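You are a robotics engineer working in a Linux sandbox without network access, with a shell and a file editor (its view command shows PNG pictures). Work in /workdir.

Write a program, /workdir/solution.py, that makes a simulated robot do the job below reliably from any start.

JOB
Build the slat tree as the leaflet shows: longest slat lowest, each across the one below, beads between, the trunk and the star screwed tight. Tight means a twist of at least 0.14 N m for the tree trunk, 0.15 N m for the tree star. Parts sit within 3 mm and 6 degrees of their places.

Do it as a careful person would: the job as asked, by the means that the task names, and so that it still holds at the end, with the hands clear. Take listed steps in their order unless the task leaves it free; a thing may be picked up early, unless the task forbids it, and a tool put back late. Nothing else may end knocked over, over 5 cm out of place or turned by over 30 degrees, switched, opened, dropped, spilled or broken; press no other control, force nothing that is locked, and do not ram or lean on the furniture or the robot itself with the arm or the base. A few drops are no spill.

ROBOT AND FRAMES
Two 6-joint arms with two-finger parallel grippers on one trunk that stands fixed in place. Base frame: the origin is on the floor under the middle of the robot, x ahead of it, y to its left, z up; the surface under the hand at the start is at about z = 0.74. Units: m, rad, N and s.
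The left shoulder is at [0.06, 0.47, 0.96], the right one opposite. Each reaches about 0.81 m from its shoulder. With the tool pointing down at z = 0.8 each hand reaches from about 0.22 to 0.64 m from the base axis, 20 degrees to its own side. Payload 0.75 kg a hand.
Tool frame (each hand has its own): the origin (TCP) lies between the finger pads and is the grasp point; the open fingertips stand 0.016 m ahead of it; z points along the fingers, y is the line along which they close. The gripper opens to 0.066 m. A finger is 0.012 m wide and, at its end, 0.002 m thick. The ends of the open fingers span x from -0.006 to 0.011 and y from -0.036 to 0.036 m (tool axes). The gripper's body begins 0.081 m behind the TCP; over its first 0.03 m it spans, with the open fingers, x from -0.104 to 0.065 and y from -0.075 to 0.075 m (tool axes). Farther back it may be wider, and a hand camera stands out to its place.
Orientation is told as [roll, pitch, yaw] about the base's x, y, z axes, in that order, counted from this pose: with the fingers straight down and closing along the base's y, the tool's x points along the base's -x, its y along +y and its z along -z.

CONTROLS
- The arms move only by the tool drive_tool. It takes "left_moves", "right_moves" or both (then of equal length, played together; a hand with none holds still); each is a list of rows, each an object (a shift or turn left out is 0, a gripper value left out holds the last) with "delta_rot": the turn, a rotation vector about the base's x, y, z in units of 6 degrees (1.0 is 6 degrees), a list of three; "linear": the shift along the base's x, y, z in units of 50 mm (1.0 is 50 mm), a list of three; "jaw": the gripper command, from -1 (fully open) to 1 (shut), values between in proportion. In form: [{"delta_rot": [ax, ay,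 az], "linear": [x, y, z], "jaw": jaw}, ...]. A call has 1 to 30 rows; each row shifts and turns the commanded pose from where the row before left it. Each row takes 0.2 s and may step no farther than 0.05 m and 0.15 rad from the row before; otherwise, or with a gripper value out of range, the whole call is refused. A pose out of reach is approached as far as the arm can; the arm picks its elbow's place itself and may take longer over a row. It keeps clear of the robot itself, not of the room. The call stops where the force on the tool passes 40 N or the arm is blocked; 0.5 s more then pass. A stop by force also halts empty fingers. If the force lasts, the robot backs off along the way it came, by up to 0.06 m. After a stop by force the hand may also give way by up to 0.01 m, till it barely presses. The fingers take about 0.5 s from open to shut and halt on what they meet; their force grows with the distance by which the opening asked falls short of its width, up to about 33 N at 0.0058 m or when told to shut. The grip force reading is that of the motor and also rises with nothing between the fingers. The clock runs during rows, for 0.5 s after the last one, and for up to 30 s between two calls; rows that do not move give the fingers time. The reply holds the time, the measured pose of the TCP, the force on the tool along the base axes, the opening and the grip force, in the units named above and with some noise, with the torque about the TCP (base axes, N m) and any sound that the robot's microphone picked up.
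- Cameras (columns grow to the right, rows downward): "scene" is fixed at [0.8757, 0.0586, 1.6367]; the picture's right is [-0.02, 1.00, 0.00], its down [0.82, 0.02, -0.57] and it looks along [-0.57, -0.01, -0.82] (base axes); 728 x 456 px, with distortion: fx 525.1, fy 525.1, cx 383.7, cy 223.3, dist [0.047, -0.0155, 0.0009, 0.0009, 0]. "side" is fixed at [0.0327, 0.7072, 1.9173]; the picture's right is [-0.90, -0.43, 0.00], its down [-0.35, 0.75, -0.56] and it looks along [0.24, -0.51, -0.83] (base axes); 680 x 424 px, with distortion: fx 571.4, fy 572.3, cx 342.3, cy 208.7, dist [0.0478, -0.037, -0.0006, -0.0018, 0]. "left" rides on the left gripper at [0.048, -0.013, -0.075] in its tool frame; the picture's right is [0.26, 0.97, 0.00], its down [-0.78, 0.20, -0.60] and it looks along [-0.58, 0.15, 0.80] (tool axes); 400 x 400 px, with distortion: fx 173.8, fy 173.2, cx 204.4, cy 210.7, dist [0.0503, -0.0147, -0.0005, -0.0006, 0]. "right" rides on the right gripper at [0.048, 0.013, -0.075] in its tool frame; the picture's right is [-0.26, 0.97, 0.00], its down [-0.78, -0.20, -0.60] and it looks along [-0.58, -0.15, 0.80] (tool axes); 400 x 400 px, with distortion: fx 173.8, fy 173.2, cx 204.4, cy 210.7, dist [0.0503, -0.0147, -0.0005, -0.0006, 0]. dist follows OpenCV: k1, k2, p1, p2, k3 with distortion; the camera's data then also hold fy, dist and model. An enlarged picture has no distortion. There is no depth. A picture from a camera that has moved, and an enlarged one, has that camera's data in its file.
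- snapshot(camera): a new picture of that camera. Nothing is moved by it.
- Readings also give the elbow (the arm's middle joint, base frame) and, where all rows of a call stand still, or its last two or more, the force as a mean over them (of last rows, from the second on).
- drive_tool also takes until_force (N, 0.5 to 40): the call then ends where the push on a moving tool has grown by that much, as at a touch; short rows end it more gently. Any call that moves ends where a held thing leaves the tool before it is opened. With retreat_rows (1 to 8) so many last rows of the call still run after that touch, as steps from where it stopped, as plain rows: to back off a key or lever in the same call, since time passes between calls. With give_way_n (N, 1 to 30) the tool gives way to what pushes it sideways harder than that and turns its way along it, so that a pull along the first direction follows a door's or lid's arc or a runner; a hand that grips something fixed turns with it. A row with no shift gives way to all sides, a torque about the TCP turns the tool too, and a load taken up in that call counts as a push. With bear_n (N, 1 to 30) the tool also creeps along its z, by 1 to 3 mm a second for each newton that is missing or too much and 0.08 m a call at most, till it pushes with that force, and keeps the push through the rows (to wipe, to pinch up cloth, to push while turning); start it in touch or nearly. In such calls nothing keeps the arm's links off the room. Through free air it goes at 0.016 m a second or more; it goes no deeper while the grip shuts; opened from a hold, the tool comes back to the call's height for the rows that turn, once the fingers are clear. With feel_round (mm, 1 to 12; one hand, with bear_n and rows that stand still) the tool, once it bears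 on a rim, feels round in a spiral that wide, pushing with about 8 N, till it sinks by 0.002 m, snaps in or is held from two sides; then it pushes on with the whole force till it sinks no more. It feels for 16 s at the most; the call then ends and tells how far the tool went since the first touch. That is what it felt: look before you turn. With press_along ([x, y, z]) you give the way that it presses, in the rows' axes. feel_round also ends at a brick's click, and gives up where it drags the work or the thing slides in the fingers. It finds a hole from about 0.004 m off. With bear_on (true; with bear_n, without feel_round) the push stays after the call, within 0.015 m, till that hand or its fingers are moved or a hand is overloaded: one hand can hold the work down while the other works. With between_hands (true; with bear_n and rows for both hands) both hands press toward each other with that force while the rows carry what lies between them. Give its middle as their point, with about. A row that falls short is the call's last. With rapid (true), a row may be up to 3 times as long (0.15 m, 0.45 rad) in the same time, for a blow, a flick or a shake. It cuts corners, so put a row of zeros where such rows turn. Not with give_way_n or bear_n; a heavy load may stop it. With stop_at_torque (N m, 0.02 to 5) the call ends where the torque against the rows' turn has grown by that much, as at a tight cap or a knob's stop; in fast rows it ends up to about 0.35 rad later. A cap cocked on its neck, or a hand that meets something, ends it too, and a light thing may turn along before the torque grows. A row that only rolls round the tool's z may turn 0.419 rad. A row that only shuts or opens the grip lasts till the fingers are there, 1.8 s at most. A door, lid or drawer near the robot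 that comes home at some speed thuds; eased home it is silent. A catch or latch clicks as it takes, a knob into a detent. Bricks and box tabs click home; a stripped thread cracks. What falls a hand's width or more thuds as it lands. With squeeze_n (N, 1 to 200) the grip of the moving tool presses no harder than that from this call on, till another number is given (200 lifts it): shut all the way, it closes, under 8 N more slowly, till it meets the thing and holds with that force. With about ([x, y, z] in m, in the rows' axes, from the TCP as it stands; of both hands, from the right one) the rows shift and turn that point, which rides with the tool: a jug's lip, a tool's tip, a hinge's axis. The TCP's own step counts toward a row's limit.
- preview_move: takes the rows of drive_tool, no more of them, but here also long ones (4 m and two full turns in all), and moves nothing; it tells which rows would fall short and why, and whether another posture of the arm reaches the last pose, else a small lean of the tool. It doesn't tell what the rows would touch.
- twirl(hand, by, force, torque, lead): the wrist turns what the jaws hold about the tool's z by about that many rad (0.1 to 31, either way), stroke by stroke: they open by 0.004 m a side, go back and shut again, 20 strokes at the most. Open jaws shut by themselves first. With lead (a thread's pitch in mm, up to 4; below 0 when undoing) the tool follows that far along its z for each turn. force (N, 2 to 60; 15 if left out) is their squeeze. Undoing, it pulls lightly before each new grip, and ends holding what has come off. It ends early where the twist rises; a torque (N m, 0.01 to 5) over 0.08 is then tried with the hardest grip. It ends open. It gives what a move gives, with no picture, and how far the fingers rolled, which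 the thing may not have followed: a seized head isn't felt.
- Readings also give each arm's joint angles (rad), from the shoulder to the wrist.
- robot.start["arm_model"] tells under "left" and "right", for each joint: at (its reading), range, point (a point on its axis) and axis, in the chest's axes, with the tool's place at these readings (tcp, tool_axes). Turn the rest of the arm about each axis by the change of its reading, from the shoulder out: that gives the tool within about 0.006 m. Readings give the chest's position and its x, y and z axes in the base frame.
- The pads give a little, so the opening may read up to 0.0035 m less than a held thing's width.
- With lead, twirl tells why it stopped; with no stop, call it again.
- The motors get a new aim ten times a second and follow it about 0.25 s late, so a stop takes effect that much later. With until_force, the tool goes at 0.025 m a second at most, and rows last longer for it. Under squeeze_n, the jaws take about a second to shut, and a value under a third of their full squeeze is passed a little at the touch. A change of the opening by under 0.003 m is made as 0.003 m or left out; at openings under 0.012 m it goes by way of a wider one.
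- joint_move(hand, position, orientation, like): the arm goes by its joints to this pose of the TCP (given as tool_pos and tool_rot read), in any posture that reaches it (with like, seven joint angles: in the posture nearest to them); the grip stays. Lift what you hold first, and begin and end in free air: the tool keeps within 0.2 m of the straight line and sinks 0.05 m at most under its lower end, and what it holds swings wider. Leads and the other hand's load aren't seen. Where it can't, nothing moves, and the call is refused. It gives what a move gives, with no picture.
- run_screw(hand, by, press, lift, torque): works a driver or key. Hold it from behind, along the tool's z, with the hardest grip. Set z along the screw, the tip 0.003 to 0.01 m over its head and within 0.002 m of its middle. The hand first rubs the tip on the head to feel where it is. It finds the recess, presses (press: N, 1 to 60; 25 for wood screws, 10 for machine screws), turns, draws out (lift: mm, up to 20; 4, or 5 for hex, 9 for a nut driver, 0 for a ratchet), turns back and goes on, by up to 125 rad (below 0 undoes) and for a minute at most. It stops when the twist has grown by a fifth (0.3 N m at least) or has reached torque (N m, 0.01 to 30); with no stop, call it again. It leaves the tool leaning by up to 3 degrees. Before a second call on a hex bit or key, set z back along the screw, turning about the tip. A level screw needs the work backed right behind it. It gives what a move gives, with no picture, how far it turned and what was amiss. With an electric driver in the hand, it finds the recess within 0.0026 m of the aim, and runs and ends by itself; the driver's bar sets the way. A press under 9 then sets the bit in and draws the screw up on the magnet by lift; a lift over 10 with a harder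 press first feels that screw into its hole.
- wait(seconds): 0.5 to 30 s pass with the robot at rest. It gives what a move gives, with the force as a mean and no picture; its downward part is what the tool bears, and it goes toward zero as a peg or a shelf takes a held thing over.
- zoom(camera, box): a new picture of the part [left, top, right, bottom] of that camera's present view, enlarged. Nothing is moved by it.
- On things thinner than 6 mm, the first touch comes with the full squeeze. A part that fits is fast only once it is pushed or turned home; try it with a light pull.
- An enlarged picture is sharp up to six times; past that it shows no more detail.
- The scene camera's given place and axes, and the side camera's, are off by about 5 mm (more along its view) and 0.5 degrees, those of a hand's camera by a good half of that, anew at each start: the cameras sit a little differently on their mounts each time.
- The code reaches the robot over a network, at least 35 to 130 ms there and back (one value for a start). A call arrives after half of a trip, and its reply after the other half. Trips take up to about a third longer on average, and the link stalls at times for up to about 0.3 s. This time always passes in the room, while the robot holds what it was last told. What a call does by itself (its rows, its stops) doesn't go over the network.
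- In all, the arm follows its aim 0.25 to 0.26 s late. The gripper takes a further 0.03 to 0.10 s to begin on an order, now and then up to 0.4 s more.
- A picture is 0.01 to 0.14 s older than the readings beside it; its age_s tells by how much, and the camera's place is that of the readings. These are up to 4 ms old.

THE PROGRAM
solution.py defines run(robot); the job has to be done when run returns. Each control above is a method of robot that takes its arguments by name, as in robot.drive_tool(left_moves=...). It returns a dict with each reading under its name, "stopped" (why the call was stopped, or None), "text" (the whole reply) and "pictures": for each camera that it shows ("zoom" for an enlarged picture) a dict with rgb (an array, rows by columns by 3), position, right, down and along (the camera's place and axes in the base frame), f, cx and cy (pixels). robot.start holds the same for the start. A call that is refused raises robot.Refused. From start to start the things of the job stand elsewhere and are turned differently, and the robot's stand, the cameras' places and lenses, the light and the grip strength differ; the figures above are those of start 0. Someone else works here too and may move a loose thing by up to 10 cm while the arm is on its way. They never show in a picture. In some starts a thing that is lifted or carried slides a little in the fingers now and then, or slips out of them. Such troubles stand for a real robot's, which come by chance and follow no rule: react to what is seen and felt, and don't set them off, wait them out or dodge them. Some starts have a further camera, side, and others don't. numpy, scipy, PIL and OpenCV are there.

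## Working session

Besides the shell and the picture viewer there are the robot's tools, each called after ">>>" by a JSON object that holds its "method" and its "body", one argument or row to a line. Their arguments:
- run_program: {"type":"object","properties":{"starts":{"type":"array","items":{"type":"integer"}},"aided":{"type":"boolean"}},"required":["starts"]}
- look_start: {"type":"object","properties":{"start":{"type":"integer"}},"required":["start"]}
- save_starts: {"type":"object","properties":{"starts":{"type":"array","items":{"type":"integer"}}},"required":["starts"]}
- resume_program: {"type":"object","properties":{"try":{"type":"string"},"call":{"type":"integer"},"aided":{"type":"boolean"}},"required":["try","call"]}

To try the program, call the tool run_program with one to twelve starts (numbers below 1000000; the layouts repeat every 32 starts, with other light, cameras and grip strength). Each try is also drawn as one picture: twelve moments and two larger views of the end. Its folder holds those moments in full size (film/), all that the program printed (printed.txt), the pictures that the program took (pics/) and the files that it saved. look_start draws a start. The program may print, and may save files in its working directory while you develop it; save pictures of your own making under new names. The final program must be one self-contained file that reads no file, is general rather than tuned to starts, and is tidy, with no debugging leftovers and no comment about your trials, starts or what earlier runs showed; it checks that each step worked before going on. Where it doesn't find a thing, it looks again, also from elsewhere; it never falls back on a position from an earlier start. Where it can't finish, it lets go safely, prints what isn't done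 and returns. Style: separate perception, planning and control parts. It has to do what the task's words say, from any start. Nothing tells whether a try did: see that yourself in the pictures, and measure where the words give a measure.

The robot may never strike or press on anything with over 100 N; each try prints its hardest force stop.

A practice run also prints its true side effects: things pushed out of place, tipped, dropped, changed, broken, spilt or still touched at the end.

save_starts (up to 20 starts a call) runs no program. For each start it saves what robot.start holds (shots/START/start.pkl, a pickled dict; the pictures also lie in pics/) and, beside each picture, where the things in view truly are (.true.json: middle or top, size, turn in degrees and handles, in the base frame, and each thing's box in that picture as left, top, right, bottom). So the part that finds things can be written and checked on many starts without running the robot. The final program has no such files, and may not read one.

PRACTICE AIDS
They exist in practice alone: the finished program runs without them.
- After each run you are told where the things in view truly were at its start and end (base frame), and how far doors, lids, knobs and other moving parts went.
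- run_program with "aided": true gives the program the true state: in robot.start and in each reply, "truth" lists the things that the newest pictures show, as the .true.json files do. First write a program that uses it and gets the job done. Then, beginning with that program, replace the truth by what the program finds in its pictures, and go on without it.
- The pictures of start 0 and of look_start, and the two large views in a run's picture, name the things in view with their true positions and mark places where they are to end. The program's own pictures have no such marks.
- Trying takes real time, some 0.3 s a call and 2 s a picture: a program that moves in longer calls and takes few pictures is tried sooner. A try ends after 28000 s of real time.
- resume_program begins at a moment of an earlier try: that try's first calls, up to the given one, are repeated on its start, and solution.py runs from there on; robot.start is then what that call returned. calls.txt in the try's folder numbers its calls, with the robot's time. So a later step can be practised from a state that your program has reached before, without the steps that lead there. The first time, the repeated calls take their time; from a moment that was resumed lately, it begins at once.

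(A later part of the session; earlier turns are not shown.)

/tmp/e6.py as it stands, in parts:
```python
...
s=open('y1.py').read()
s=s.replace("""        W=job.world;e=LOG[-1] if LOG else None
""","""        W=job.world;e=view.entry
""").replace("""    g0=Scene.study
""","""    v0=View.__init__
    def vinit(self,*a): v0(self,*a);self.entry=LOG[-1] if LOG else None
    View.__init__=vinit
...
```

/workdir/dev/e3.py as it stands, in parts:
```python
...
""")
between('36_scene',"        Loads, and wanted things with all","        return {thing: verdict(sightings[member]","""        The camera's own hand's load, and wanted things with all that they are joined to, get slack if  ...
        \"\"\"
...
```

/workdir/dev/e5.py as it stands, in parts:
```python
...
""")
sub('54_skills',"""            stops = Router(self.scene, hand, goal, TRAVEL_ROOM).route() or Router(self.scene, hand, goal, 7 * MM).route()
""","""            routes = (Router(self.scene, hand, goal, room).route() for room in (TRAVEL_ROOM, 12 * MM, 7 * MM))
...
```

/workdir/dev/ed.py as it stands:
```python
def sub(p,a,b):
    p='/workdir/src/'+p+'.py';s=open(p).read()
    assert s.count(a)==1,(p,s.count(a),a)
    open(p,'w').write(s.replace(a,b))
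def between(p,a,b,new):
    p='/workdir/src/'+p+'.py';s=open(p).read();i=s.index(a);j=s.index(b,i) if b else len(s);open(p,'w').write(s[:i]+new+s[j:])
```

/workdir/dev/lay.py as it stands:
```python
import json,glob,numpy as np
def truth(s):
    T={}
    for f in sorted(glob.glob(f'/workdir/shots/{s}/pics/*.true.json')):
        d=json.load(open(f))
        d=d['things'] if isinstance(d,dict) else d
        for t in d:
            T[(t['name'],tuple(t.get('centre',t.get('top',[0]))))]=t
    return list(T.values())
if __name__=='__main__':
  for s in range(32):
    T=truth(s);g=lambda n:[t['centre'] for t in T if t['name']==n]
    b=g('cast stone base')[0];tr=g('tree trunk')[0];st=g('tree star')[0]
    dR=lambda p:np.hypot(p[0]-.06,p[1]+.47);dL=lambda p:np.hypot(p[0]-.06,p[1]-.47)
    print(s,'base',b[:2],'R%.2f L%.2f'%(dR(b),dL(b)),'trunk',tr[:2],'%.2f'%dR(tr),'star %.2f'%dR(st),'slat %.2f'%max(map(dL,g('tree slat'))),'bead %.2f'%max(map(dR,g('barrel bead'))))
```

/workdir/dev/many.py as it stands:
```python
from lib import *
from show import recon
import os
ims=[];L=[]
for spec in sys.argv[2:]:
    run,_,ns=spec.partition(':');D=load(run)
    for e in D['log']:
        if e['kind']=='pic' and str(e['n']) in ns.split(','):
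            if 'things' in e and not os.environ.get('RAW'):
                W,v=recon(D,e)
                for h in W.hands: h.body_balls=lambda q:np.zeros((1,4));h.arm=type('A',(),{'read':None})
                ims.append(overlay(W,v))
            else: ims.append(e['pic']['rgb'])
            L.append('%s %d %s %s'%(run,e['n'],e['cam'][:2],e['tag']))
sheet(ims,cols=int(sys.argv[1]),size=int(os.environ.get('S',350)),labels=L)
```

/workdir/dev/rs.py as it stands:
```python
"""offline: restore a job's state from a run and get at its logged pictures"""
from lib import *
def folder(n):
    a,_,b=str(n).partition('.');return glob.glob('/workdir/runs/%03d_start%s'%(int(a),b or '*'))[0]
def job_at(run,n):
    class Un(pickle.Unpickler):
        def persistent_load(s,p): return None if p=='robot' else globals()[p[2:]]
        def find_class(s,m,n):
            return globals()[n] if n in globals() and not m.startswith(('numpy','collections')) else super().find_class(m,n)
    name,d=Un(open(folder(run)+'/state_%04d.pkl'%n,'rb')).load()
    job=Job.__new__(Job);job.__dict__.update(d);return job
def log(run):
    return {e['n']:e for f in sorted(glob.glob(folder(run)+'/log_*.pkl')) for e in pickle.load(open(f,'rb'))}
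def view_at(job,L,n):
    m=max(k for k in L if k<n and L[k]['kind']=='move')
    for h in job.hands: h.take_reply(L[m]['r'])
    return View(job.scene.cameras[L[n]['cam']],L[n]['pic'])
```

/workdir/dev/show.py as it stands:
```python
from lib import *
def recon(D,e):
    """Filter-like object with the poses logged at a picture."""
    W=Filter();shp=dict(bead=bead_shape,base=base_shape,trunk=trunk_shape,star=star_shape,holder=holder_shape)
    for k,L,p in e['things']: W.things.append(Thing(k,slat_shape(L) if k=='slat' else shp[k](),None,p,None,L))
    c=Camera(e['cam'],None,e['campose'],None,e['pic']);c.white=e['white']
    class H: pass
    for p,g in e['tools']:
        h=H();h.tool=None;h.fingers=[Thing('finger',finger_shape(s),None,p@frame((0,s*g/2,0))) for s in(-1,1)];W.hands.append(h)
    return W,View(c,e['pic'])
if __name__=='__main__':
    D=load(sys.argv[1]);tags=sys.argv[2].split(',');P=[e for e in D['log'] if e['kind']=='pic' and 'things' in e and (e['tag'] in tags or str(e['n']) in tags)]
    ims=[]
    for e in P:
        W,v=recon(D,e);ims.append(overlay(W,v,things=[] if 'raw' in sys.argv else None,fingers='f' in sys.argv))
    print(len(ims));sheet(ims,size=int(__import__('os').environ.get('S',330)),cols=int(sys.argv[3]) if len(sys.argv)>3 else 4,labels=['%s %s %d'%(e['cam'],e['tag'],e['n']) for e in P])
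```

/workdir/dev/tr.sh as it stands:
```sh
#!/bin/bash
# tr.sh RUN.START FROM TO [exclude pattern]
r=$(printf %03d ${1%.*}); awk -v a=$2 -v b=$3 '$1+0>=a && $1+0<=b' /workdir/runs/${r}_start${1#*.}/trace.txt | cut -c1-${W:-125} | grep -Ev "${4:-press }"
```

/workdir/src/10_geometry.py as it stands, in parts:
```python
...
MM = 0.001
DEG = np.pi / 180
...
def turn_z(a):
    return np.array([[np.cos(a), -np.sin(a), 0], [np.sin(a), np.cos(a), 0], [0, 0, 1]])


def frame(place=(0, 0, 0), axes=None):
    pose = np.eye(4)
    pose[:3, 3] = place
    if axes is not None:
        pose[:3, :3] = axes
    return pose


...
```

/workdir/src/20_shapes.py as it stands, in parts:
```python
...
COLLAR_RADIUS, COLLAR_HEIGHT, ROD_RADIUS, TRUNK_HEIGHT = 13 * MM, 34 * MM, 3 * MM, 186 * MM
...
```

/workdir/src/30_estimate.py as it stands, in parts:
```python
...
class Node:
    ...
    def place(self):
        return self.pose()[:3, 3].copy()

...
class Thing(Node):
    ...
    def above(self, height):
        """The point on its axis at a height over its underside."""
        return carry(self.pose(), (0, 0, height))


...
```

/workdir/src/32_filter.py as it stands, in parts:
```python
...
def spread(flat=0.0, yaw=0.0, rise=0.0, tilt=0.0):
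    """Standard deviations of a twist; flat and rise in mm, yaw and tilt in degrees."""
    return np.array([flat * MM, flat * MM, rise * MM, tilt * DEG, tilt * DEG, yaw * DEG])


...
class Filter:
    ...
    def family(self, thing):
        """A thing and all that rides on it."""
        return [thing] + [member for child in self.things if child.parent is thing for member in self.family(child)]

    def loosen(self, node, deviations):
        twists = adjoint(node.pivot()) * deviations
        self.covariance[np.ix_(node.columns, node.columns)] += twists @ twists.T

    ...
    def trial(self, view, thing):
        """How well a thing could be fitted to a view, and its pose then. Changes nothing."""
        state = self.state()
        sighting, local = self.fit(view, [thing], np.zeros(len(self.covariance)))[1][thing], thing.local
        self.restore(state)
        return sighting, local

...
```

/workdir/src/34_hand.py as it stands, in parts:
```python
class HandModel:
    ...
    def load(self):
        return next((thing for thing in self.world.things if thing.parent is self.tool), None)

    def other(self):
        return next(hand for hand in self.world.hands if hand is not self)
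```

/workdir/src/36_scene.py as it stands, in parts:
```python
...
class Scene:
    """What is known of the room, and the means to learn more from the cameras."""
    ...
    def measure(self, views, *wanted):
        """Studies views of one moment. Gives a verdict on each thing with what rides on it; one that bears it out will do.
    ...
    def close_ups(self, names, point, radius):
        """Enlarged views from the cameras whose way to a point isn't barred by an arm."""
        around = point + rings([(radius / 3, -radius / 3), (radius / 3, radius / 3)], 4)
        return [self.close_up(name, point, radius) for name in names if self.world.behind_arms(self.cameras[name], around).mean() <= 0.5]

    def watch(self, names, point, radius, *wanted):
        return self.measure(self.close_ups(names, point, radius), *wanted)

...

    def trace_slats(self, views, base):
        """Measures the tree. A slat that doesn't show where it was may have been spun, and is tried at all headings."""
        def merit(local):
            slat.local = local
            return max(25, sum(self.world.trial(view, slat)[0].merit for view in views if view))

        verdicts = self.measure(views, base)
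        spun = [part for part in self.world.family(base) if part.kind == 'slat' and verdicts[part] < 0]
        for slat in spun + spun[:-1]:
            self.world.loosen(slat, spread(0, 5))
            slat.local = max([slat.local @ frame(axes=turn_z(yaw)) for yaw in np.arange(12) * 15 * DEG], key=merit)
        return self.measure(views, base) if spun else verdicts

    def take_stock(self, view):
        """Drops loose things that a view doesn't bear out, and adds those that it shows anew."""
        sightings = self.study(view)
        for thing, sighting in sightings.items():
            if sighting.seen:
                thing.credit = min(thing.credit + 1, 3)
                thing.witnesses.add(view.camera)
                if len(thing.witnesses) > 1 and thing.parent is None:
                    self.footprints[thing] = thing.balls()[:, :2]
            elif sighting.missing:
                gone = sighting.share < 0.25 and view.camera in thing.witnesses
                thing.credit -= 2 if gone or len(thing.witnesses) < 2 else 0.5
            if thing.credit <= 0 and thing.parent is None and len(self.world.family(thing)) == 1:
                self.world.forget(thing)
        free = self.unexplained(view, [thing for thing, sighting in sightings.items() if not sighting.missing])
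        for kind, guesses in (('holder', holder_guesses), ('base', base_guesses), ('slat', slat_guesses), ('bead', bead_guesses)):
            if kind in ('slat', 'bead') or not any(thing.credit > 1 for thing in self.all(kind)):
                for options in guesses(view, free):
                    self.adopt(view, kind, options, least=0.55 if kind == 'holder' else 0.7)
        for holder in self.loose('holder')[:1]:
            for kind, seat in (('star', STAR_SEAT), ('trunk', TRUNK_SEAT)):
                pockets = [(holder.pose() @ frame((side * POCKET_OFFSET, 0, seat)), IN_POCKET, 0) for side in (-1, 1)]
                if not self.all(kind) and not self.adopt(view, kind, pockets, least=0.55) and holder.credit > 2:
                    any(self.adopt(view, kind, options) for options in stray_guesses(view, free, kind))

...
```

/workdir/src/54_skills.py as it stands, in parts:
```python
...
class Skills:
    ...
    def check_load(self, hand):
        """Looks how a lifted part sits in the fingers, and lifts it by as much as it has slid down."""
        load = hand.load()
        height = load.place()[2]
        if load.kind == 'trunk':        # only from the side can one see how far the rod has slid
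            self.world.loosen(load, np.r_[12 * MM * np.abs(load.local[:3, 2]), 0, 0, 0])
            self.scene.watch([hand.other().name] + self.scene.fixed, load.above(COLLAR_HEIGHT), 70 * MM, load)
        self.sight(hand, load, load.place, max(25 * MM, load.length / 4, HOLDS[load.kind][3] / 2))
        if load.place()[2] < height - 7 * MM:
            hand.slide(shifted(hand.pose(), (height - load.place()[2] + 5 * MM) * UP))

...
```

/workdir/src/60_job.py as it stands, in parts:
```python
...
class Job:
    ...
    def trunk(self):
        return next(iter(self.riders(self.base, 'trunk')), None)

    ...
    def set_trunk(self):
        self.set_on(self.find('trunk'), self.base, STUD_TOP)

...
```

```bash
cd /workdir; cat src/32_filter*
```

```text
# ======================================================================================
# Perception, 2: the filter
# ======================================================================================


def spread(flat=0.0, yaw=0.0, rise=0.0, tilt=0.0):
    """Standard deviations of a twist; flat and rise in mm, yaw and tilt in degrees."""
    return np.array([flat * MM, flat * MM, rise * MM, tilt * DEG, tilt * DEG, yaw * DEG])


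class Trace:
    """A visible stretch of one piece's outline in one view, and where the picture has it."""

    def __init__(self, thing, piece, points, normals, landmark):
        every = max(1, len(points) // (30 if landmark else 70))
        self.thing, self.piece, self.points, self.normals, self.landmark = thing, piece, points[::every], normals[::every], landmark
        self.blur = self.targets = self.found = self.reach = None

    def linearise(self, view, camera_twists):
        """Pixels of the points, and how they move along their normals with the filter's errors."""
        points = carry(self.thing.pose(), self.points)
        slopes = np.einsum('ni,nij->nj', self.normals, view.slopes(points))
        twists = self.thing.twists(camera_twists.shape[1]) - camera_twists
        return view.pixels(points), np.c_[slopes, np.cross(points, slopes)], twists

    def scale(self, view):
        """Pixels per metre."""
        return view.lens.focal[0] / norm(carry(self.thing.pose(), self.points.mean(0)) - view.camera.place())

    def noise(self, view):
        """An edge's error in pixels: the picture's own, and the model's tenth of a millimetre."""
        faint = 1.0 if self.piece.paint in ('green', 'red', 'yellow') else 2.0
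        return faint * np.hypot(0.35, 0.1 * MM * self.scale(view))

    def misses(self, view):
        return ((view.pixels(carry(self.thing.pose(), self.points)) - self.targets) * self.normals).sum(1)


class Sighting:
    """How much of a thing's outline a view should show, and which share of that it does.

    Straight edges fit wherever a long thing is along its length, so there a landmark has to fit too: an end or the hole.
    """

    def __init__(self, view, thing, traces):
        slides = not thing.mounted() if thing.kind == 'slat' else thing.kind == 'trunk' and thing.held()
        self.points, self.ends, self.merit, matched, landmarks = 0, 0, 0, 0, []
        for trace in traces:
            good = trace.found & (np.abs(trace.misses(view)) < 1.2 + 1.2 * trace.noise(view) + trace.blur)
            self.merit += 2 * good.sum() - len(good)
            if trace.landmark and len(good) >= 6 and (slides or (thing.kind == 'bead' and not thing.mounted())):
                landmarks.append(good.mean() > 0.35)
            if not isinstance(trace.piece, Mouth):
                too_thin = trace.piece.girth < min(8 * MM, 4.5 / trace.scale(view))      # so its colour may not show
                self.points += good.sum() + (~good).sum() * (0.25 if too_thin else 1)
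                self.ends += trace.landmark and good.mean() >= 0.5
                matched += good.sum()
        self.share = min(matched / max(self.points, 1), 0.5 if landmarks and not any(landmarks) else 1)
        self.missing = self.points >= (20 if thing.mounted() else 8) and self.share < 0.6
        self.seen = self.points >= 8 and self.share >= 0.6 and (any(landmarks) or not slides)
        self.amiss = self.missing or not all(landmarks)


def verdict(sightings):
    """1 where a view bears out a group of things on the whole, -1 where it doesn't, 0 where it can't tell."""
    return int(np.sign(sum(sighting.points * (int(sighting.seen) - int(sighting.missing)) for sighting in sightings)))


def convincing(before, after):
    """Whether a fit with more slack is so good that a group of things must have moved. Glare can feign less."""
    share = sum(sighting.points * sighting.share for sighting in after) / max(1, sum(sighting.points for sighting in after))
    gain = sum(sighting.merit for sighting in after) - sum(sighting.merit for sighting in before)
    return verdict(after) > 0 and gain > 0 and share > (0.8 if verdict(before) > 0 else 0.7)


class Filter:
    """An iterated Kalman filter over the poses of all frames, measured by outline edges."""

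    def __init__(self):
        self.nodes, self.things, self.hands = [], [], []
        self.covariance = np.zeros((0, 0))
        self.random = np.random.default_rng(0)

    def allot(self, deviations):
        size = len(self.covariance)
        self.covariance = np.pad(self.covariance, (0, len(deviations)))
        columns = np.arange(size, size + len(deviations))
        self.covariance[columns, columns] = np.square(deviations)
        return columns

    def enter(self, node):
        self.nodes.append(node)
        if isinstance(node, Thing):
            self.things.append(node)
        return node

    def forget(self, thing):
        self.nodes.remove(thing)
        self.things.remove(thing)
        first, count = thing.columns[0], len(thing.columns)
        self.covariance = np.delete(np.delete(self.covariance, thing.columns, 0), thing.columns, 1)
        for node in self.nodes:
            if node.columns[0] > first:
                node.columns = node.columns - count

    def family(self, thing):
        """A thing and all that rides on it."""
        return [thing] + [member for child in self.things if child.parent is thing for member in self.family(child)]

    def loosen(self, node, deviations):
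        twists = adjoint(node.pivot()) * deviations
        self.covariance[np.ix_(node.columns, node.columns)] += twists @ twists.T

    def state(self):
        return [node.value() for node in self.nodes], self.covariance.copy()

    def restore(self, state):
        values, self.covariance = state
        self.apply(values, np.zeros(len(self.covariance)))

    def reset(self, node, local, parent, deviations):
        """Puts a frame somewhere anew, with no memory of what was known about it."""
        node.local, node.parent = local, parent
        self.covariance[node.columns] = 0
        self.covariance[:, node.columns] = 0
        self.loosen(node, deviations)

    def drift(self, thing, camera):
        """How a thing on the table moves with each of a camera's errors if it is to stay put in the picture."""
        pose, twists = thing.pose(), camera.twists(len(self.covariance))
        ray, moves = pose[:3, 3] - camera.place(), twists[:3] + np.cross(twists[3:].T, pose[:3, 3]).T
        moves -= np.outer(ray / ray[2], moves[2])
        return np.vstack([pose[:3, :3].T @ moves, np.outer(pose[2, :3], twists[5])])

    def sight(self, thing, camera):
        """Takes a thing's place as read off a picture, so that it shares that camera's errors."""
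        change = np.eye(len(self.covariance))
        change[thing.columns] = self.drift(thing, camera)
        self.covariance = change @ self.covariance @ change.T

    def shake(self, camera, deviations):
        """Adds doubt about a camera's pose, and about the places of all things with it."""
        moves = np.eye(len(self.covariance))
        for thing in self.things:
            moves[thing.columns] = self.drift(thing, camera)
        moves = moves[:, camera.columns] * deviations
        self.covariance += moves @ moves.T

    def doubt(self, node, other, point):
        """The level direction in which the place of one frame against another is least certain."""
        size = len(self.covariance)
        twists = node.twists(size) - other.twists(size)
        moves = (twists[:3] + np.cross(twists[3:].T, point).T)[:2]
        return np.r_[np.linalg.eigh(moves @ self.covariance @ moves.T)[1][:, 1], 0]

    def apply(self, values, error):
        for node, value in zip(self.nodes, values):
            node.assign(value, error[node.columns])

    def hidden(self, view, points, paints, owners):
        """Which points lie behind something, or before their own colour. Owners are (thing, piece) and rows."""
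        eye, result = view.camera.place(), np.zeros(len(points), bool)
        for thing in self.things + [finger for hand in self.hands for finger in hand.fingers]:
            pose, margin = thing.pose(), (1.5 if thing.kind == 'finger' else 0.7) * MM
            gaps = ray_gaps(eye, points, carry(pose, [solid.middle for solid in thing.solids]))[0]
            for solid, gap in zip(thing.solids, gaps.T):
                near = (gap < solid.radius + 2 * margin) & ~result
                for owner, piece, rows in owners:
                    if owner is thing and (piece is solid or not isinstance(piece, Solid)):
                        near[rows] = False
                rows = np.flatnonzero(near)
                if len(rows):
                    enters, leaves = ray_spans(eye, points[rows], pose, solid, margin)
                    behind = (paints[rows] == solid.paint) & (solid.paint != 'stone')
                    result[rows[(enters < leaves) & (leaves > 0) & ((enters < 1) | behind)]] = True
        enters, leaves = ray_spans(eye, points, np.eye(4), DECK, 2 * MM)
        return result | ((enters < leaves) & (leaves > 0) & (enters < 1)) | self.behind_arms(view.camera, points)

    def behind_arms(self, camera, points):
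        result = np.zeros(len(points), bool)
        for hand in self.hands:
            if camera.parent is not hand.tool:
                balls = hand.body_balls(hand.arm.read)
                gaps, along = ray_gaps(camera.place(), points, balls[:, :3])
                result |= ((gaps < balls[:, 3]) & (along < 1)).any(1)
        return result

    def traces(self, view, things):
        """The stretches of the things' outlines that a view should show."""
        traces = []
        for thing in things:
            eye = carry(inverse(thing.pose()), view.camera.place())
            for piece in thing.shape:
                points, normals = outline(view, thing, piece) if piece.paint else ([], [])
                if len(points):
                    stretches = piece.stretches(points, eye, norm(eye - piece.middle) / view.lens.focal[0])
                    traces += [Trace(thing, piece, points[mask], normals[mask], landmark) for mask, landmark in stretches if mask.any()]
        if not traces:
            return []
        ends = np.cumsum([len(trace.points) for trace in traces])
        owners = [(trace.thing, trace.piece, slice(end - len(trace.points), end)) for trace, end in zip(traces, ends)]
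        points = np.concatenate([carry(trace.thing.pose(), trace.points) for trace in traces])
        paints = np.concatenate([np.full(len(trace.points), trace.piece.paint) for trace in traces])
        keep = ~self.hidden(view, points, paints, owners)
        for trace, (_, _, rows) in zip(traces, owners):
            trace.points, trace.normals = trace.points[keep[rows]], trace.normals[keep[rows]]
        traces = [trace for trace in traces if len(trace.points) >= 3]
        for trace in traces:
            eye = carry(inverse(trace.thing.pose()), view.camera.place())
            trace.blur = trace.scale(view) * trace.piece.blur(trace.points, eye) if isinstance(trace.piece, Plank) else 0.0
        return traces

    def search(self, view, things):
        """The error, among many likely ones, that lays the outlines best on the picture's colours."""
        size = len(self.covariance)
        traces = [trace for trace in self.traces(view, things) if trace.piece.paint in View.TINTS]
        if not traces:
            return np.zeros(size)
        camera_twists, probes = view.camera.twists(size), []
        for trace in traces:
            every = max(1, len(trace.points) // 14)
            points = carry(trace.thing.pose(), trace.points[::every])
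            slopes = view.slopes(points)
            moves = np.concatenate([slopes, np.cross(points[:, None], slopes)], -1)
            pixels = view.pixels(points)
            probes.append((trace, pixels, trace.normals[::every], moves, trace.thing.twists(size) - camera_twists))
        values, vectors = np.linalg.eigh(self.covariance)
        root = vectors * np.sqrt(np.maximum(values, 0))
        modes = np.concatenate([(moves @ (twists @ root)).reshape(-1, size) for *_, moves, twists in probes])
        variances, directions = np.linalg.eigh(2 * modes.T @ modes / len(modes))      # in pixels squared
        count = min(int((variances > 1).sum()), 8)
        if variances[-1] < 4:
            return np.zeros(size)
        basis, best, width = root @ directions[:, -count:], np.zeros(count), 1.3
        for _ in range(4):
            blur = float(np.clip(0.2 * width * np.sqrt(variances[-1]), 1.0, 12.0))
            maps = {paint: cv2.GaussianBlur(view.maps[paint], (0, 0), blur) for paint in {t.piece.paint for t in traces}}
            tries = best + width * self.random.standard_normal((900, count))
            tries[0], tries[1] = best, 0
            score = -0.1 * (tries ** 2).sum(1)
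            for trace, pixels, normals, moves, twists in probes:
                moved = pixels + np.einsum('nij,sj->sni', moves @ (twists @ basis), tries)
                image = maps[trace.piece.paint]
                contrast = sample(image, moved - blur * normals) - sample(image, moved + 1.5 * blur * normals)
                score += contrast.sum(1)
            best, width = tries[score.argmax()], 0.45 * width
        return basis @ best

    def fit(self, view, things, start):
        """Moves the estimate to the picture's edges. Gives the new covariance and the sightings."""
        size, values = len(self.covariance), [node.value() for node in self.nodes]
        error, covariance = start, self.covariance
        for step in range(6):
            self.apply(values, error)
            traces, camera_twists = self.traces(view, things), view.camera.twists(size)
            for trace in traces:
                pixels, rows, twists = trace.linearise(view, camera_twists)
                deviation = np.sqrt(np.maximum(((rows @ (twists @ covariance @ twists.T)) * rows).sum(1), 0))
                trace.reach = np.clip(2.5 * deviation + max(2.0, 5 - step) + trace.blur, 0, 10 + view.lens.focal[0] / 40)
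                offset, trace.found = view.find_edges(trace.piece.paint, pixels, trace.normals, trace.reach)
                trace.targets = pixels + trace.normals * offset[:, None]
            for _ in range(2):
                information, pull = self.normal_equations(view, traces, max(0.0, 1 - step / 4))
                covariance = np.linalg.solve(np.eye(size) + self.covariance @ information, self.covariance)
                error = covariance @ (information @ error - pull)
                self.apply(values, error)
        sightings = {thing: Sighting(view, thing, [trace for trace in traces if trace.thing is thing]) for thing in things}
        return (covariance + covariance.T) / 2, sightings

    def normal_equations(self, view, traces, caution):
        size = len(self.covariance)
        information, pull, camera_twists = np.zeros((size, size)), np.zeros(size), view.camera.twists(size)
        for trace in traces:
            if trace.found.sum() < 3:
                continue
            pixels, rows, twists = trace.linearise(view, camera_twists)
            misses = ((pixels - trace.targets) * trace.normals).sum(1)
            noise = trace.noise(view)
            vagueness = np.hypot(noise, trace.blur) + caution * 0.25 * trace.reach
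            weights = trace.found / (1 + (misses / (1.5 * vagueness + caution * 0.125 * trace.reach)) ** 2) ** 2 / vagueness ** 2
            weights *= min(0.5, 20 / len(weights))
            # An outline may also look evenly too thick or too thin; that is estimated and dropped.
            total, leverage = weights.sum() + 1 / noise ** 2, weights @ rows
            information += twists.T @ (rows.T @ (rows * weights[:, None]) - np.outer(leverage, leverage) / total) @ twists
            pull += twists.T @ (rows.T @ (weights * misses) - leverage * (weights @ misses) / total)
        return information, pull

    def trial(self, view, thing):
        """How well a thing could be fitted to a view, and its pose then. Changes nothing."""
        state = self.state()
        sighting, local = self.fit(view, [thing], np.zeros(len(self.covariance)))[1][thing], thing.local
        self.restore(state)
        return sighting, local

    def update(self, view, things):
        """Takes in a view. Things that it doesn't show where they should be have no say."""
        state, sightings, things = self.state(), {}, list(things)
        while things:
            covariance, found = self.fit(view, things, self.search(view, things))
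            sightings.update(found)
            doubtful = [thing for thing in things if found[thing].points and found[thing].share < 0.6]
            if not doubtful:
                self.covariance = covariance
                break
            self.restore(state)
            worst = min(found[thing].share for thing in doubtful)
            things = [thing for thing in things if thing not in doubtful or found[thing].share > max(0.4, worst)]
        return sightings
```

```bash
cd /workdir/dev; cat fake.py; echo ------; cat cmp.py; echo -----; cat lib.py | head -30; cat ed.py; cat build.py; ls ../runs | cut -c1-3 | uniq -c | tail -12
```

```text
"""Kinematic stand-in: belief = truth, for checking the planning on all layouts."""
from lib import *
from lay import truth
import time
class Fake:
    class Refused(Exception): pass
    def __init__(s,n):
        s.start=pickle.load(open(f'../shots/{n}/start.pkl','rb'));s.clock=0;s.state=dict(s.start);s.job=None;s.calls=0;s.tw=0
    def drive_tool(s,**k):
        name=[a for a in k if a.endswith('_moves')][0][:-6];h=[h for h in s.job.hands if h.name==name][0];s.calls+=1
        pose=h.reading.copy();rows=k[name+'_moves'];s.clock+=.2*len(rows)+.7;st=s.state
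        for r in rows:
            assert norm(r.get('linear',[0]*3))<=1 and norm(r.get('delta_rot',[0]*3))*6*DEG<=.419
            pose=frame(pose[:3,3]+50*MM*np.array(r.get('linear',[0]*3)),turn(6*DEG*np.array(r.get('delta_rot',[0]*3)))@pose[:3,:3])
            if 'jaw' in r: st[name+'_finger_gap']=max((1-r['jaw'])/2*FULL_GAP,getattr(h,'want',0) if r['jaw']==1 else 0)
        st[name+'_tool_pos']=pose[:3,3];st[name+'_tool_rot']=Rotation.from_matrix(pose[:3,:3]@POINTING_DOWN).as_euler('xyz');st['stopped']=None
        if len(rows)>1 and rows[0].get('delta_rot') and 'linear' not in rows[0]: s.tw+=1
        st[name+"_contact_force"]=[0,0,0];st[name+'_ft_torque']=[0,0,.3 if s.tw%14 in(12,13) or rows[0].get('delta_rot')==[0,0,-.25] else 0]
        return st
Hand.SAG=Hand.DRAG=np.zeros(6)
_h=Hand.holds
def holds(s,w,*a): s.want=w;return _h(s,w,*a)
Hand.holds=holds
_p=Hand.press
def press(s,sh):
    if s.opening==0 or (s.load() and s.load().kind in('trunk','star') and s.load().place()[2]>.755 and getattr(s,'n',0)%2): s.lag=s.lag+sh;s.n=0
    else: _p(s,sh)
Hand.press=press
def ease(s): s.lag=np.zeros(3)
Hand.ease=ease
_sp=Skills.spin
def spin(h,e):
    _sp(h,e);p=[t for t in h.world.things if t.kind=='trunk'][0];p.local[2,3]=max(p.local[2,3]-.002,BASE_HEIGHT);return False
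Skills.spin=staticmethod(spin)
_st=Skills.stroke
def stroke(h,p,per):
    r=_st(h,p,per);p.local[2,3]=max(p.local[2,3]-.002,.17);return r
Skills.stroke=staticmethod(stroke)
PIC=[0]
def pic(s,*a): PIC[0]+=1;return True
Scene.snapshot=Scene.close_up=Scene.view=pic
Scene.take_stock=Scene.note_clutter=lambda s,v:None
Scene.close_ups=lambda s,*a:[]
Scene.release=lambda s:None
Scene.measure=lambda s,v,*w:dict.fromkeys(s.world.things,1)
Scene.watch=lambda s,*w:dict.fromkeys(s.world.things,1)
Scene.adopt=lambda s,*a,**k:None
OUT=[]
def spy(cls,name,fmt):
    f=getattr(cls,name)
    def g(s,*a,**k):
        r=f(s,*a,**k);t=fmt(s,r,*a)
        if t: OUT.append(t)
        return r
    setattr(cls,name,g)
spy(Skills,'pick',lambda s,r,g:'%s%s%s%d%s%s'%(g.thing.kind[:2]*(not g.thing.length),'%d'%(g.thing.length*1000) if g.thing.length else '',g.hand.name[0].upper(),round(g.style[1]/DEG),'%+d'%round(g.style[2]/MM) if g.style[2] else '','~' if g.cost>.5*abs(g.style[1])+12*abs(g.style[2])+1e-6 else ''))
spy(Skills,'draw',lambda s,r,g:'RAKE[%s %d %.2f]'%(g.hand.name,g.style[1]/DEG,g.cost))
spy(Skills,'set_down',lambda s,r,h,t:'(%.2f,%.2f)'%tuple(t.point()[:2]))
spy(Skills,'carry_over',lambda s,r,h,t,*a:'f%d'%((t.depth-r[1])/MM) if t.depth-r[1]>.05 else '')
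spy(Job,'collar_plan',lambda s,r:'col[%d %d %d]'%(wrap(r[1][0]-r[0][0].other().azimuth(s.base.place()))/DEG,r[1][1]/DEG,r[1][2]/DEG))
spy(Skills,'hold_down',lambda s,r,h,b,y,l:'hold[%s %d %d]'%(h.name[0],(y-h.azimuth(b.place()))/DEG,l/DEG))
spy(Router,'route',lambda s,r:('' if r and len(r)<4 else 'VIA%s'%(r and len(r)))+('STRAIN' if strain(s.ends[1])==np.inf else ''))
def att(j,name,step):
    try: step();return True
    except Setback as e: OUT.append('[[%s: %s]]'%(name,e));j.setbacks[name]+=3;return False
def play(n):
    r=Fake(n);r.job=j=Job(r);from_truth(j.world,truth(n));[setattr(t,"credit",3) for t in j.world.things];OUT.clear();PIC[0]=0
    for t in j.world.things: j.scene.footprints[t]=t.balls()[:,:2];t.witnesses={1,2}
    j.attempt=partial(att,j);t=time.time();j.run();print(n,'%ds'%(time.time()-t),' '.join(OUT),flush=True);return j
if __name__=='__main__':
    for n in (map(int,sys.argv[1].split(',')) if len(sys.argv)>1 else range(32)): play(n)
------
"""Truth minus estimate per picture: load and trunk."""
from lib import *
NM={'slat':'tree slat','bead':'barrel bead','base':'cast stone base','trunk':'tree trunk','star':'tree star'}
MID={'slat':.0054,'bead':.0074,'base':.0183,'trunk':.093,'star':.0335}
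np.set_printoptions(precision=1)
D=load(sys.argv[1]);a,b=int(sys.argv[2]),int(sys.argv[3]);want=sys.argv[4].split(',')
for e in D['log']:
    if e['kind']!='pic' or not e['truth'] or 'things' not in e or not a<=e['n']<=b: continue
    s=''
    for k,L,p in e['things']:
        key=k+('%d'%round(L*1000) if L else '')
        if key not in want: continue
        c=carry(p,(0,0,MID[k]));T=[t for t in e['truth'] if t['name']==NM[k] and (k!='slat' or abs(t['size'][0]-L)<.003)]
        if not T: continue
        t=min(T,key=lambda t:norm(t['centre']-c));s+=' %s %s err %s t%.0f/%.0f y%.0f/%.0f'%(key,np.array(t['centre'])*1000,(t['centre']-c)*1000,t['tilt'],slant(p)/DEG,t['yaw'],heading(p)/DEG)
    print(e['n'],e['cam'][:2],s)
-----
import glob,pickle,sys,numpy as np,cv2
from vw import load,sheet
for _f in sorted(glob.glob('/workdir/src/[1-6]*.py')): exec(compile(open(_f).read(),_f,'exec'))
np.set_printoptions(precision=2,suppress=True,linewidth=200)
def overlay(W,view,things=None,scale=1,fingers=False,gamma=0.75):
    im=(255*np.clip(view.rgb/255,0,1)**gamma).astype(np.uint8)
    if scale!=1: im=cv2.resize(im,None,fx=scale,fy=scale,interpolation=cv2.INTER_CUBIC)
    im=np.ascontiguousarray(im)
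    def dot(p,c): cv2.circle(im,tuple(int(v) for v in np.round((p+.5)*scale-.5)),1 if scale>1 or view.lens.focal[0]>400 else 0,c,-1)
    for t in W.traces(view,W.things if things is None else things):
        for p in view.pixels(carry(t.thing.pose(),t.points)): dot(p,(255,0,255) if t.piece.paint!='red' else (0,255,255))
    if fingers:
        for h in W.hands:
            for f in h.fingers:
                for s in f.solids:
                    for p in view.pixels(carry(f.pose(),outline(view,f,s)[0])): dot(p,(255,255,0))
    return im
def from_truth(W,truth,flat=0.4,yaw=0.4):
    for t in truth:
        n=t['name'];z=TABLE_Z;L=0
        if n=='tree slat': L=t['size'][0];k,sh='slat',slat_shape(L)
        elif n=='barrel bead': k,sh='bead',bead_shape()
        elif n=='cast stone base': k,sh='base',base_shape()
        elif n=='tree trunk': k,sh,z='trunk',trunk_shape(),TABLE_Z+TRUNK_SEAT
        elif n=='tree star': k,sh,z='star',star_shape(),TABLE_Z+STAR_SEAT
        elif n=='trunk holder': k,sh='holder',holder_shape()
        else: continue
        W.enter(Thing(k,sh,W.allot(spread(flat,yaw,0.05,0.03)),frame(t['centre'][:2]+[z],turn_z(t['yaw']*DEG)),None,L))
def sub(p,a,b):
    p='/workdir/src/'+p+'.py';s=open(p).read()
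    assert s.count(a)==1,(p,s.count(a),a)
    open(p,'w').write(s.replace(a,b))
def between(p,a,b,new):
    p='/workdir/src/'+p+'.py';s=open(p).read();i=s.index(a);j=s.index(b,i) if b else len(s);open(p,'w').write(s[:i]+new+s[j:])
import sys,glob
parts=sorted(glob.glob('/workdir/src/[1-6]*.py'))
if len(sys.argv)>1: parts=[p for p in parts if '/6' not in p or sys.argv[1].startswith('y')]+(['/workdir/dev/xp.py'] if sys.argv[1].startswith('x') else [])+['/workdir/dev/%s.py'%sys.argv[1]]
s=''.join(open(p).read() for p in parts)
compile(s,'solution.py','exec');open('/workdir/solution.py','w').write(s);print(len(s.splitlines()),'lines')
     12 025
     12 026
     12 027
      1 028
     12 029
     12 030
      6 031
     12 032
     12 033
     12 034
      1 035
     12 036
```

```bash
cd /workdir; cp -r src dev/src_bak8; cat > dev/e.py <<'E'
from ed import *
between('36_scene','    def trace_slats(','    def take_stock(','''    def choose_pose(self, views, thing, changes):
        """Makes that one of several changes to a thing's pose which the views bear out best; in doubt, the first."""
        def merit(local):
            thing.local = local
            return max(25, sum(self.world.trial(view, thing)[0].merit for view in views if view))

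        thing.local = max([thing.local @ change for change in changes], key=merit)

    def trace_slats(self, views, base):
        """Measures the tree. A slat that doesn't show where it was may have been spun, and is tried at all headings."""
        verdicts = self.measure(views, base)
        spun = [part for part in self.world.family(base) if part.kind == 'slat' and verdicts[part] < 0]
        for slat in spun + spun[:-1]:
            self.world.loosen(slat, spread(0, 5))
            self.choose_pose(views, slat, [frame(axes=turn_z(yaw)) for yaw in np.arange(12) * 15 * DEG])
        return self.measure(views, base) if spun else verdicts

    def trace_rod(self, names, trunk):
        """Finds how far the trunk has slid down in the fingers, which only views from the side can tell."""
        views = self.close_ups(names, trunk.above(COLLAR_HEIGHT), 70 * MM)
        self.world.loosen(trunk, np.r_[12 * MM * np.abs(trunk.local[:3, 2]), 0, 0, 0])
        self.choose_pose(views, trunk, [frame((0, 0, -slide * MM)) for slide in (0, 10, 20, 30)])
        self.measure(views, trunk)

''')
sub('54_skills','''        if load.kind == 'trunk':        # only from the side can one see how far the rod has slid
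            self.world.loosen(load, np.r_[12 * MM * np.abs(load.local[:3, 2]), 0, 0, 0])
            self.scene.watch([hand.other().name] + self.scene.fixed, load.above(COLLAR_HEIGHT), 70 * MM, load)
''','''        if load.kind == 'trunk':
            self.scene.trace_rod([hand.other().name] + self.scene.fixed, load)
''')
E
cd dev; python e.py; cat > rod.py <<'E'
"""offline replay of the trunk's pick with the present code"""
from rs import *
import os,time
class Stop(BaseException): pass
class Rep:
    class Refused(Exception): pass
    def __init__(s,L,n): s.L,s.n=L,n;s.truth=None
    def __getattr__(s,name):
        def f(**k):
            s.n+=1;e=s.L[s.n]
            if (e['kind']=='pic')!=(name in('snapshot','zoom')): print('diverged',s.n);raise Stop()
            if e['kind']=='move': return e['r']
            s.truth=(e['truth'] or [])+(s.truth or [])
            return dict(pictures={'zoom' if name=='zoom' else k['camera']:e['pic']})
        return f
def attach(job,r):
    job.robot=job.scene.robot=r
    for h in job.hands: h.robot=r
g=Scene.trace_rod;cp=Scene.choose_pose
def choose(s,views,thing,ch):
    l=thing.local;m=[]
    for c in ch:
        thing.local=l@c;m.append([int(s.world.trial(v,thing)[0].merit) for v in views if v])
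    thing.local=l;print('  ',m,end=' ');cp(s,views,thing,ch)
Scene.choose_pose=choose
def tr(s,names,trunk):
    z=trunk.place()[2];g(s,names,trunk);t=[t for t in s.robot.truth if t['name']=='tree trunk']
    print('moved %.1f'%((trunk.place()[2]-z)/MM),'err',(np.array(t[0]['centre'])-trunk.above(.093))/MM if t else None)
    s.count=getattr(s,'count',0)+1
    if s.count==int(os.environ.get('N',1)): raise Stop()
Scene.trace_rod=tr
for run in sys.argv[1:]:
    for d in sorted(glob.glob('../runs/%03d_start%s'%(int(run.partition('.')[0]),run.partition('.')[2] or '*'))):
        r=d[8:11]+'.'+d.split('start')[1]
        ns=[int(l.split()[0]) for l in open(d+'/trace.txt') if l.split()[2:3]==['set_trunk']]
        if not ns: continue
        print(r,end=' ',flush=True);job=job_at(r,ns[0]);attach(job,Rep(log(r),ns[0]))
        try: job.set_trunk()
        except Stop: pass
        except Setback as e: print('setback',e)
E
python rod.py 36.4 36.5 36.6 36.7 33 32
```

```text
036.4    [[52, 10, 16], [70, 50, 156], [95, 180, 155], [27, 180, 152]] moved -23.0 err [1.01 2.93 0.26]
036.5    [[0, -21, 23], [0, 116, 160], [0, 114, 160], [0, 115, 160]] moved -25.7 err [-1.52  9.48  0.26]
036.6    [[26, 0, 11], [44, 0, 139], [69, 0, 139], [170, 0, 138]] moved -27.5 err [-2.61  2.99  0.72]
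036.7    [[0, 2, 147], [0, 175, 174], [0, 176, 169], [0, 175, 168]] moved -25.9 err [-5.    4.97  0.3 ]
033.134    [[193, 146, 185], [40, 53, 183], [38, 35, 41], [49, -15, 31]] moved 0.2 err [-3.63  1.75  0.02]
033.135    [[0, 182, 7], [0, 168, 3], [0, 142, 40], [0, 33, 40]] moved -16.5 err [ 4.84 11.21 17.92]
033.136    [[0, 168, 101], [0, 166, -7], [0, 10, 6], [0, 84, 35]] moved 0.3 err [-2.59 -1.29  0.32]
033.137    [[0, 195, 122], [0, 195, 21], [0, 12, 23], [0, 81, 62]] moved -0.0 err [-3.94  1.61  0.34]
033.138    [[0, 193, 136], [0, 25, 131], [0, 27, 46], [0, 73, 42]] moved 0.3 err [-2.31 -1.06  0.39]
033.139    [[127, 189], [68, 185], [10, 36], [45, 15]] moved -0.1 err [-8.13  0.4   0.81]
033.140    [[0, 196, 168], [0, 194, 165], [0, 24, 41], [0, 56, 34]] moved 0.2 err [-2.58  0.83  0.01]
033.141    [[0, 164, 154], [0, 162, 152], [0, 54, 22], [0, 47, 101]] moved -0.1 err [-2.37  1.84  0.48]
033.142    [[124, 162, 156], [65, 44, 162], [-10, 41, 35], [41, -10, 69]] moved 0.1 err [-1.53  3.11  0.39]
033.143    [[0, 182, 29], [0, 45, -6], [0, 19, -17], [0, 38, 8]] moved 0.1 err [-4.69  1.11  0.88]
033.144    [[0, 62, 167], [0, -3, 47], [0, -19, 35], [0, 11, 45]] moved 0.3 err [-8.11  2.34  0.23]
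033.145    [[12, 167], [129, 167], [130, 165], [44, 64]] moved -17.8 err [-4.73 -1.81  0.09]
032.122 Traceback (most recent call last):
  File "/workdir/dev/rod.py", line 38, in <module>
    try: job.set_trunk()
         ~~~~~~~~~~~~~^^
  File "/workdir/src/60_job.py", line 319, in set_trunk
    self.set_on(self.find('trunk'), self.base, STUD_TOP)
    ~~~~~~~~~~~^^^^^^^^^^^^^^^^^^^^^^^^^^^^^^^^^^^^^^^^^
  File "/workdir/src/60_job.py", line 290, in set_on
    hand = self.fetch(part, target, [self.right])
  File "/workdir/src/60_job.py", line 217, in fetch
    self.skills.pick(grasp)
    ~~~~~~~~~~~~~~~~^^^^^^^
  File "/workdir/src/54_skills.py", line 65, in pick
    self.approach(grasp)
    ~~~~~~~~~~~~~^^^^^^^
  File "/workdir/src/54_skills.py", line 56, in approach
    self.sight(hand, thing, lambda: carry(grasp.pose(), (0, 0, PAD)), 30 * MM * (thing.kind in ('base', 'trunk') or thing.lying()))
    ~~~~~~~~~~^^^^^^^^^^^^^^^^^^^^^^^^^^^^^^^^^^^^^^^^^^^^^^^^^^^^^^^^^^^^^^^^^^^^^^^^^^^^^^^^^^^^^^^^^^^^^^^^^^^^^^^^^^^^^^^^^^^^^
  File "/workdir/src/54_skills.py", line 39, in sight
    verdicts = [self.scene.measure([view], thing)[thing]]
                ~~~~~~~~~~~~~~~~~~^^^^^^^^^^^^^^^
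  File "/workdir/src/36_scene.py", line 215, in measure
    thing.absences = 0 if sighting.seen else thing.absences + (sighting.points >= 15 and sighting.share < 0.25)
                                             ^^^^^^^^^^^^^^
AttributeError: 'Thing' object has no attribute 'absences'
```

```bash
cd /workdir; for s in 135 145; do echo == $s; n=$(grep -m1 " set_trunk" runs/033_start$s/trace.txt | awk '{print $1}'); W=140 dev/tr.sh 33.$s $n $((n+45)) | head -50; done
```

```text
== 135
  55    95    . le 0.5mm 0.1deg ho9 ba9 BE0 be9 be9 st8 0.3s
  55    95  set_trunk
  56    99   pick G(right trunk lean35 off0 c0.31)
  59   105    . ri 1.4mm 0.2deg ho9 sl9 sl9 be9 tr9 0.2s
  60   105    . riz 0.9mm 0.2deg tr8 0.1s
  62   108    . ri 1.0mm 0.1deg ho9 sl9 sl9 be9 tr9 0.2s
  66   114    holds (True, 0.0047)
  70   116    . lez 0.0mm 0.0deg  0.1s
  70   116    . scz 0.9mm 0.0deg ho9 be9 be9 st8 tr9 0.3s
  70   116    . siz 6.1mm 0.4deg ho9 st7 tr9? 0.1s
  71   116    . ri 1.1mm 0.2deg ho8 sl9 sl9 be9 tr6 0.2s
  72   116    . riz 0.1mm 0.0deg ho8 sl9 be9 TR5 0.3s
  72   116      again ri tr8(120)
  72   116      REFIT trunk 22.7mm 7.4deg
  73   119    = ('gap 4.7', 'in hand', '[-5.2 -1.3 22.5]', '[ 0.5 -9.  -0.4]')
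  73   119   hold_down left base -1.48 0.977
  76   124    . le 2.7mm 0.8deg ho9 ba9 be9 be9 be9 ST5 TR0 0.7s
  77   124    . lez 0.8mm 0.2deg BA5 be9 0.2s
  77   124      again le ba9(123)
  77   124      REFIT base 3.9mm 0.1deg
  83   136    . le 1.2mm 0.2deg ho9 ba9 be9 be9 st6 TR0 0.3s
  84   136    . lez 0.3mm 0.1deg BA3 be6 0.2s
  84   136      again le ba8(31)
  84   136      REFIT base 4.7mm 0.6deg
  86   136   . lez 0.1mm 0.0deg ho9 be9 ST5 TR1 0.3s
  86   136   . scz 0.6mm 0.0deg ho9 be9 st8 tr8 0.2s
  86   136     again sc tr8(176)
  86   136     again sc tr8(176)
  86   136     again sc TR3(-62)
  87   136   . ri 0.5mm 0.1deg ho9 sl9 sl9 be9 tr6! 0.2s
  87   136     again ri tr6!(61)
  87   136     again ri tr8(98)
  87   136     REFIT trunk 4.4mm 4.9deg
  88   136   . riz 0.1mm 0.0deg ho9 sl9 be9 tr8 0.2s
  88   136   thread right base 0.0025
  90   142    . ri 0.7mm 0.1deg ho9 ba8 sl9? sl9 sl7? be9 be9 tr8 0.2s
  96   146    . lez 0.1mm 0.0deg ba8 be7 tr9 0.1s
  96   146    . scz 0.6mm 0.1deg ba9 be9 tr9 0.1s
  96   146    . siz 1.6mm 0.1deg ba9 be9 be9 tr7 0.1s
  96   146    . riz 0.5mm 0.1deg BA3 tr9 0.2s
  96   146      again ri ba8(83)
  96   146      again le BA5(4)
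  96   146      again sc ba7(68)
  96   146      again si ba8(85)
  98   149    . lez 0.1mm 0.0deg ba8 be7 tr8 0.1s
  99   150    line_up (True, '[-0.1  0.  -4.6]')
== 145
 105   173    . ri 0.2mm 0.1deg ba9 sl8 sl7? sl9? 0.2s
 105   173  set_trunk
 105   173   pick G(right trunk lean0 off0 c0.00)
 108   178    . ri 0.6mm 0.1deg ho9 ba9 sl7 be9 st9 tr9 0.2s
 109   178    . riz 0.2mm 0.1deg ho9 tr8 0.1s
 111   182    . ri 0.4mm 0.1deg ho9 ba9 be9 st9 tr9 0.2s
 115   189    holds (True, 0.0048)
 118   191    . lez 0.4mm 0.1deg ho9 st7 TR5 0.3s
 118   191    . siz 0.3mm 0.0deg ho9 be9 be9 be9 be9 be9 st9 tr9 0.3s
 118   191      again le tr9(133)
 118   191      again si tr9(167)
 118   191      REFIT trunk 4.2mm 1.3deg
 119   191    . ri 0.4mm 0.1deg ho9 ba9 be9 st9 tr9 0.2s
 120   191    . riz 0.1mm 0.0deg ho9 st8 tr9 0.1s
 121   194    = ('gap 4.8', 'in hand', '[-0.8 -0.5 16.9]', '[ 0.2 -0.2  0. ]')
 121   194   hold_down left base -1.49 0.977
 124   200    . le 1.4mm 0.3deg ho9 ba9 be9 be9 be9 be9 0.2s
 125   200    . lez 1.2mm 0.0deg ba8 be9 be9 be9 0.1s
 131   210    . le 1.0mm 0.2deg ho9 ba9 be8 0.2s
 132   210    . lez 0.3mm 0.1deg ba7 be9 0.1s
 135   210   . lez 0.4mm 0.1deg HO4 ba9 0.2s
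 135   210   . scz 1.2mm 0.1deg ho9 st7 tr9 0.2s
 135   210   . siz 0.1mm 0.0deg ho9 be9 be9 be9 be9 be9 st9 tr9 0.2s
 136   210   . ri 0.1mm 0.1deg ho9 ba9 sl9 be9 st9 tr9 0.2s
 137   210   . riz 0.1mm 0.1deg ho9 st9 tr9 0.1s
 137   210   thread right base 0.0025
 140   221    . ri 0.4mm 0.3deg ho9 ba9 sl9 sl7? sl8? be9 be9 be9 be9 be9 tr9 0.2s
 141   221    . riz 0.2mm 0.0deg ba6 tr8 0.1s
 146   226    . lez 0.5mm 0.1deg ba8 be9 be9 tr8 0.2s
 146   226    . siz 0.2mm 0.0deg ho9 ba9 be9 be9 be9 be9 be9 tr9 0.2s
 146   226    . riz 0.1mm 0.1deg ba9 tr8 0.1s
 148   228    . lez 0.2mm 0.1deg ba8 be9 be9 tr8 0.1s
 149   230    line_up (True, '[ 0.2 -0.6 -4.4]')
```

```bash
cd /workdir/dev; python cmp.py 33.135 58 110 trunk; S=380 python many.py 4 33.135:69,70,71,72,85,86,87,88
```

```text
59 ri  trunk [ 610. -128.  838.] err [-3.3  5.1  0.5] t0/0 y158/63
60 ri  trunk [ 610. -128.  838.] err [-2.8  5.6  0.6] t0/0 y158/63
62 ri  trunk [ 610. -128.  838.] err [-2.9  5.7  0.6] t0/0 y158/63
68 le  trunk [ 611. -128.  863.] err [ 4.9 11.2 16.9] t0/1 y160/33
69 sc  trunk [ 611. -128.  864.] err [ 4.9 11.2 17.9] t0/1 y160/33
70 si  trunk [ 611. -128.  864.] err [ 4.9 11.2 17.9] t0/1 y160/33
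71 ri  trunk [ 611. -128.  864.] err [ 4.5 10.7 17.6] t0/1 y160/32
72 ri  trunk [ 611. -128.  864.] err [-4.7  5.3 18.8] t0/8 y160/32
76 le  trunk [ 612. -130.  887.] err [-5.2  4.8 17.6] t0/8 y160/32
77 le  trunk [ 612. -130.  888.] err [-5.2  5.  18.6] t0/8 y160/32
83 le  trunk [ 613. -129.  892.] err [-5.2  5.8 18.2] t1/9 y161/32
84 le  trunk [ 613. -129.  892.] err [-5.3  5.8 18.2] t1/9 y161/32
85 le  trunk [ 613. -129.  892.] err [ 6.4 12.3  5.5] t1/8 y161/32
86 sc  trunk [ 613. -129.  893.] err [ 6.4 12.3  6.5] t1/8 y161/32
87 ri  trunk [ 613. -129.  893.] err [ 0.8  8.3 -1.5] t1/3 y161/32
88 ri  trunk [ 613. -129.  893.] err [-0.8  7.4 -1.6] t1/2 y161/32
90 ri  trunk [373. -50. 902.] err [-0.9  4.5 -2.6] t1/1 y-171/60
93 le  trunk [348. -46. 879.] err [-3.1  2.8 -1.2] t1/1 y-171/60
94 sc  trunk [348. -46. 879.] err [-3.1  2.8 -1.2] t1/1 y-171/60
95 si  trunk [348. -46. 879.] err [-3.1  2.8 -1.2] t1/1 y-171/60
96 ri  trunk [348. -46. 879.] err [-3.1  2.8 -1.2] t1/1 y-171/60
98 le  trunk [348. -47. 877.] err [-3.2  2.6 -0.8] t0/1 y-171/60
104 ri  trunk [349. -48. 864.] err [-2.8  2.8 -0.8] t0/1 y-170/60
105 le  trunk [349. -48. 864.] err [-2.8  2.8 -0.8] t0/1 y-170/60
```

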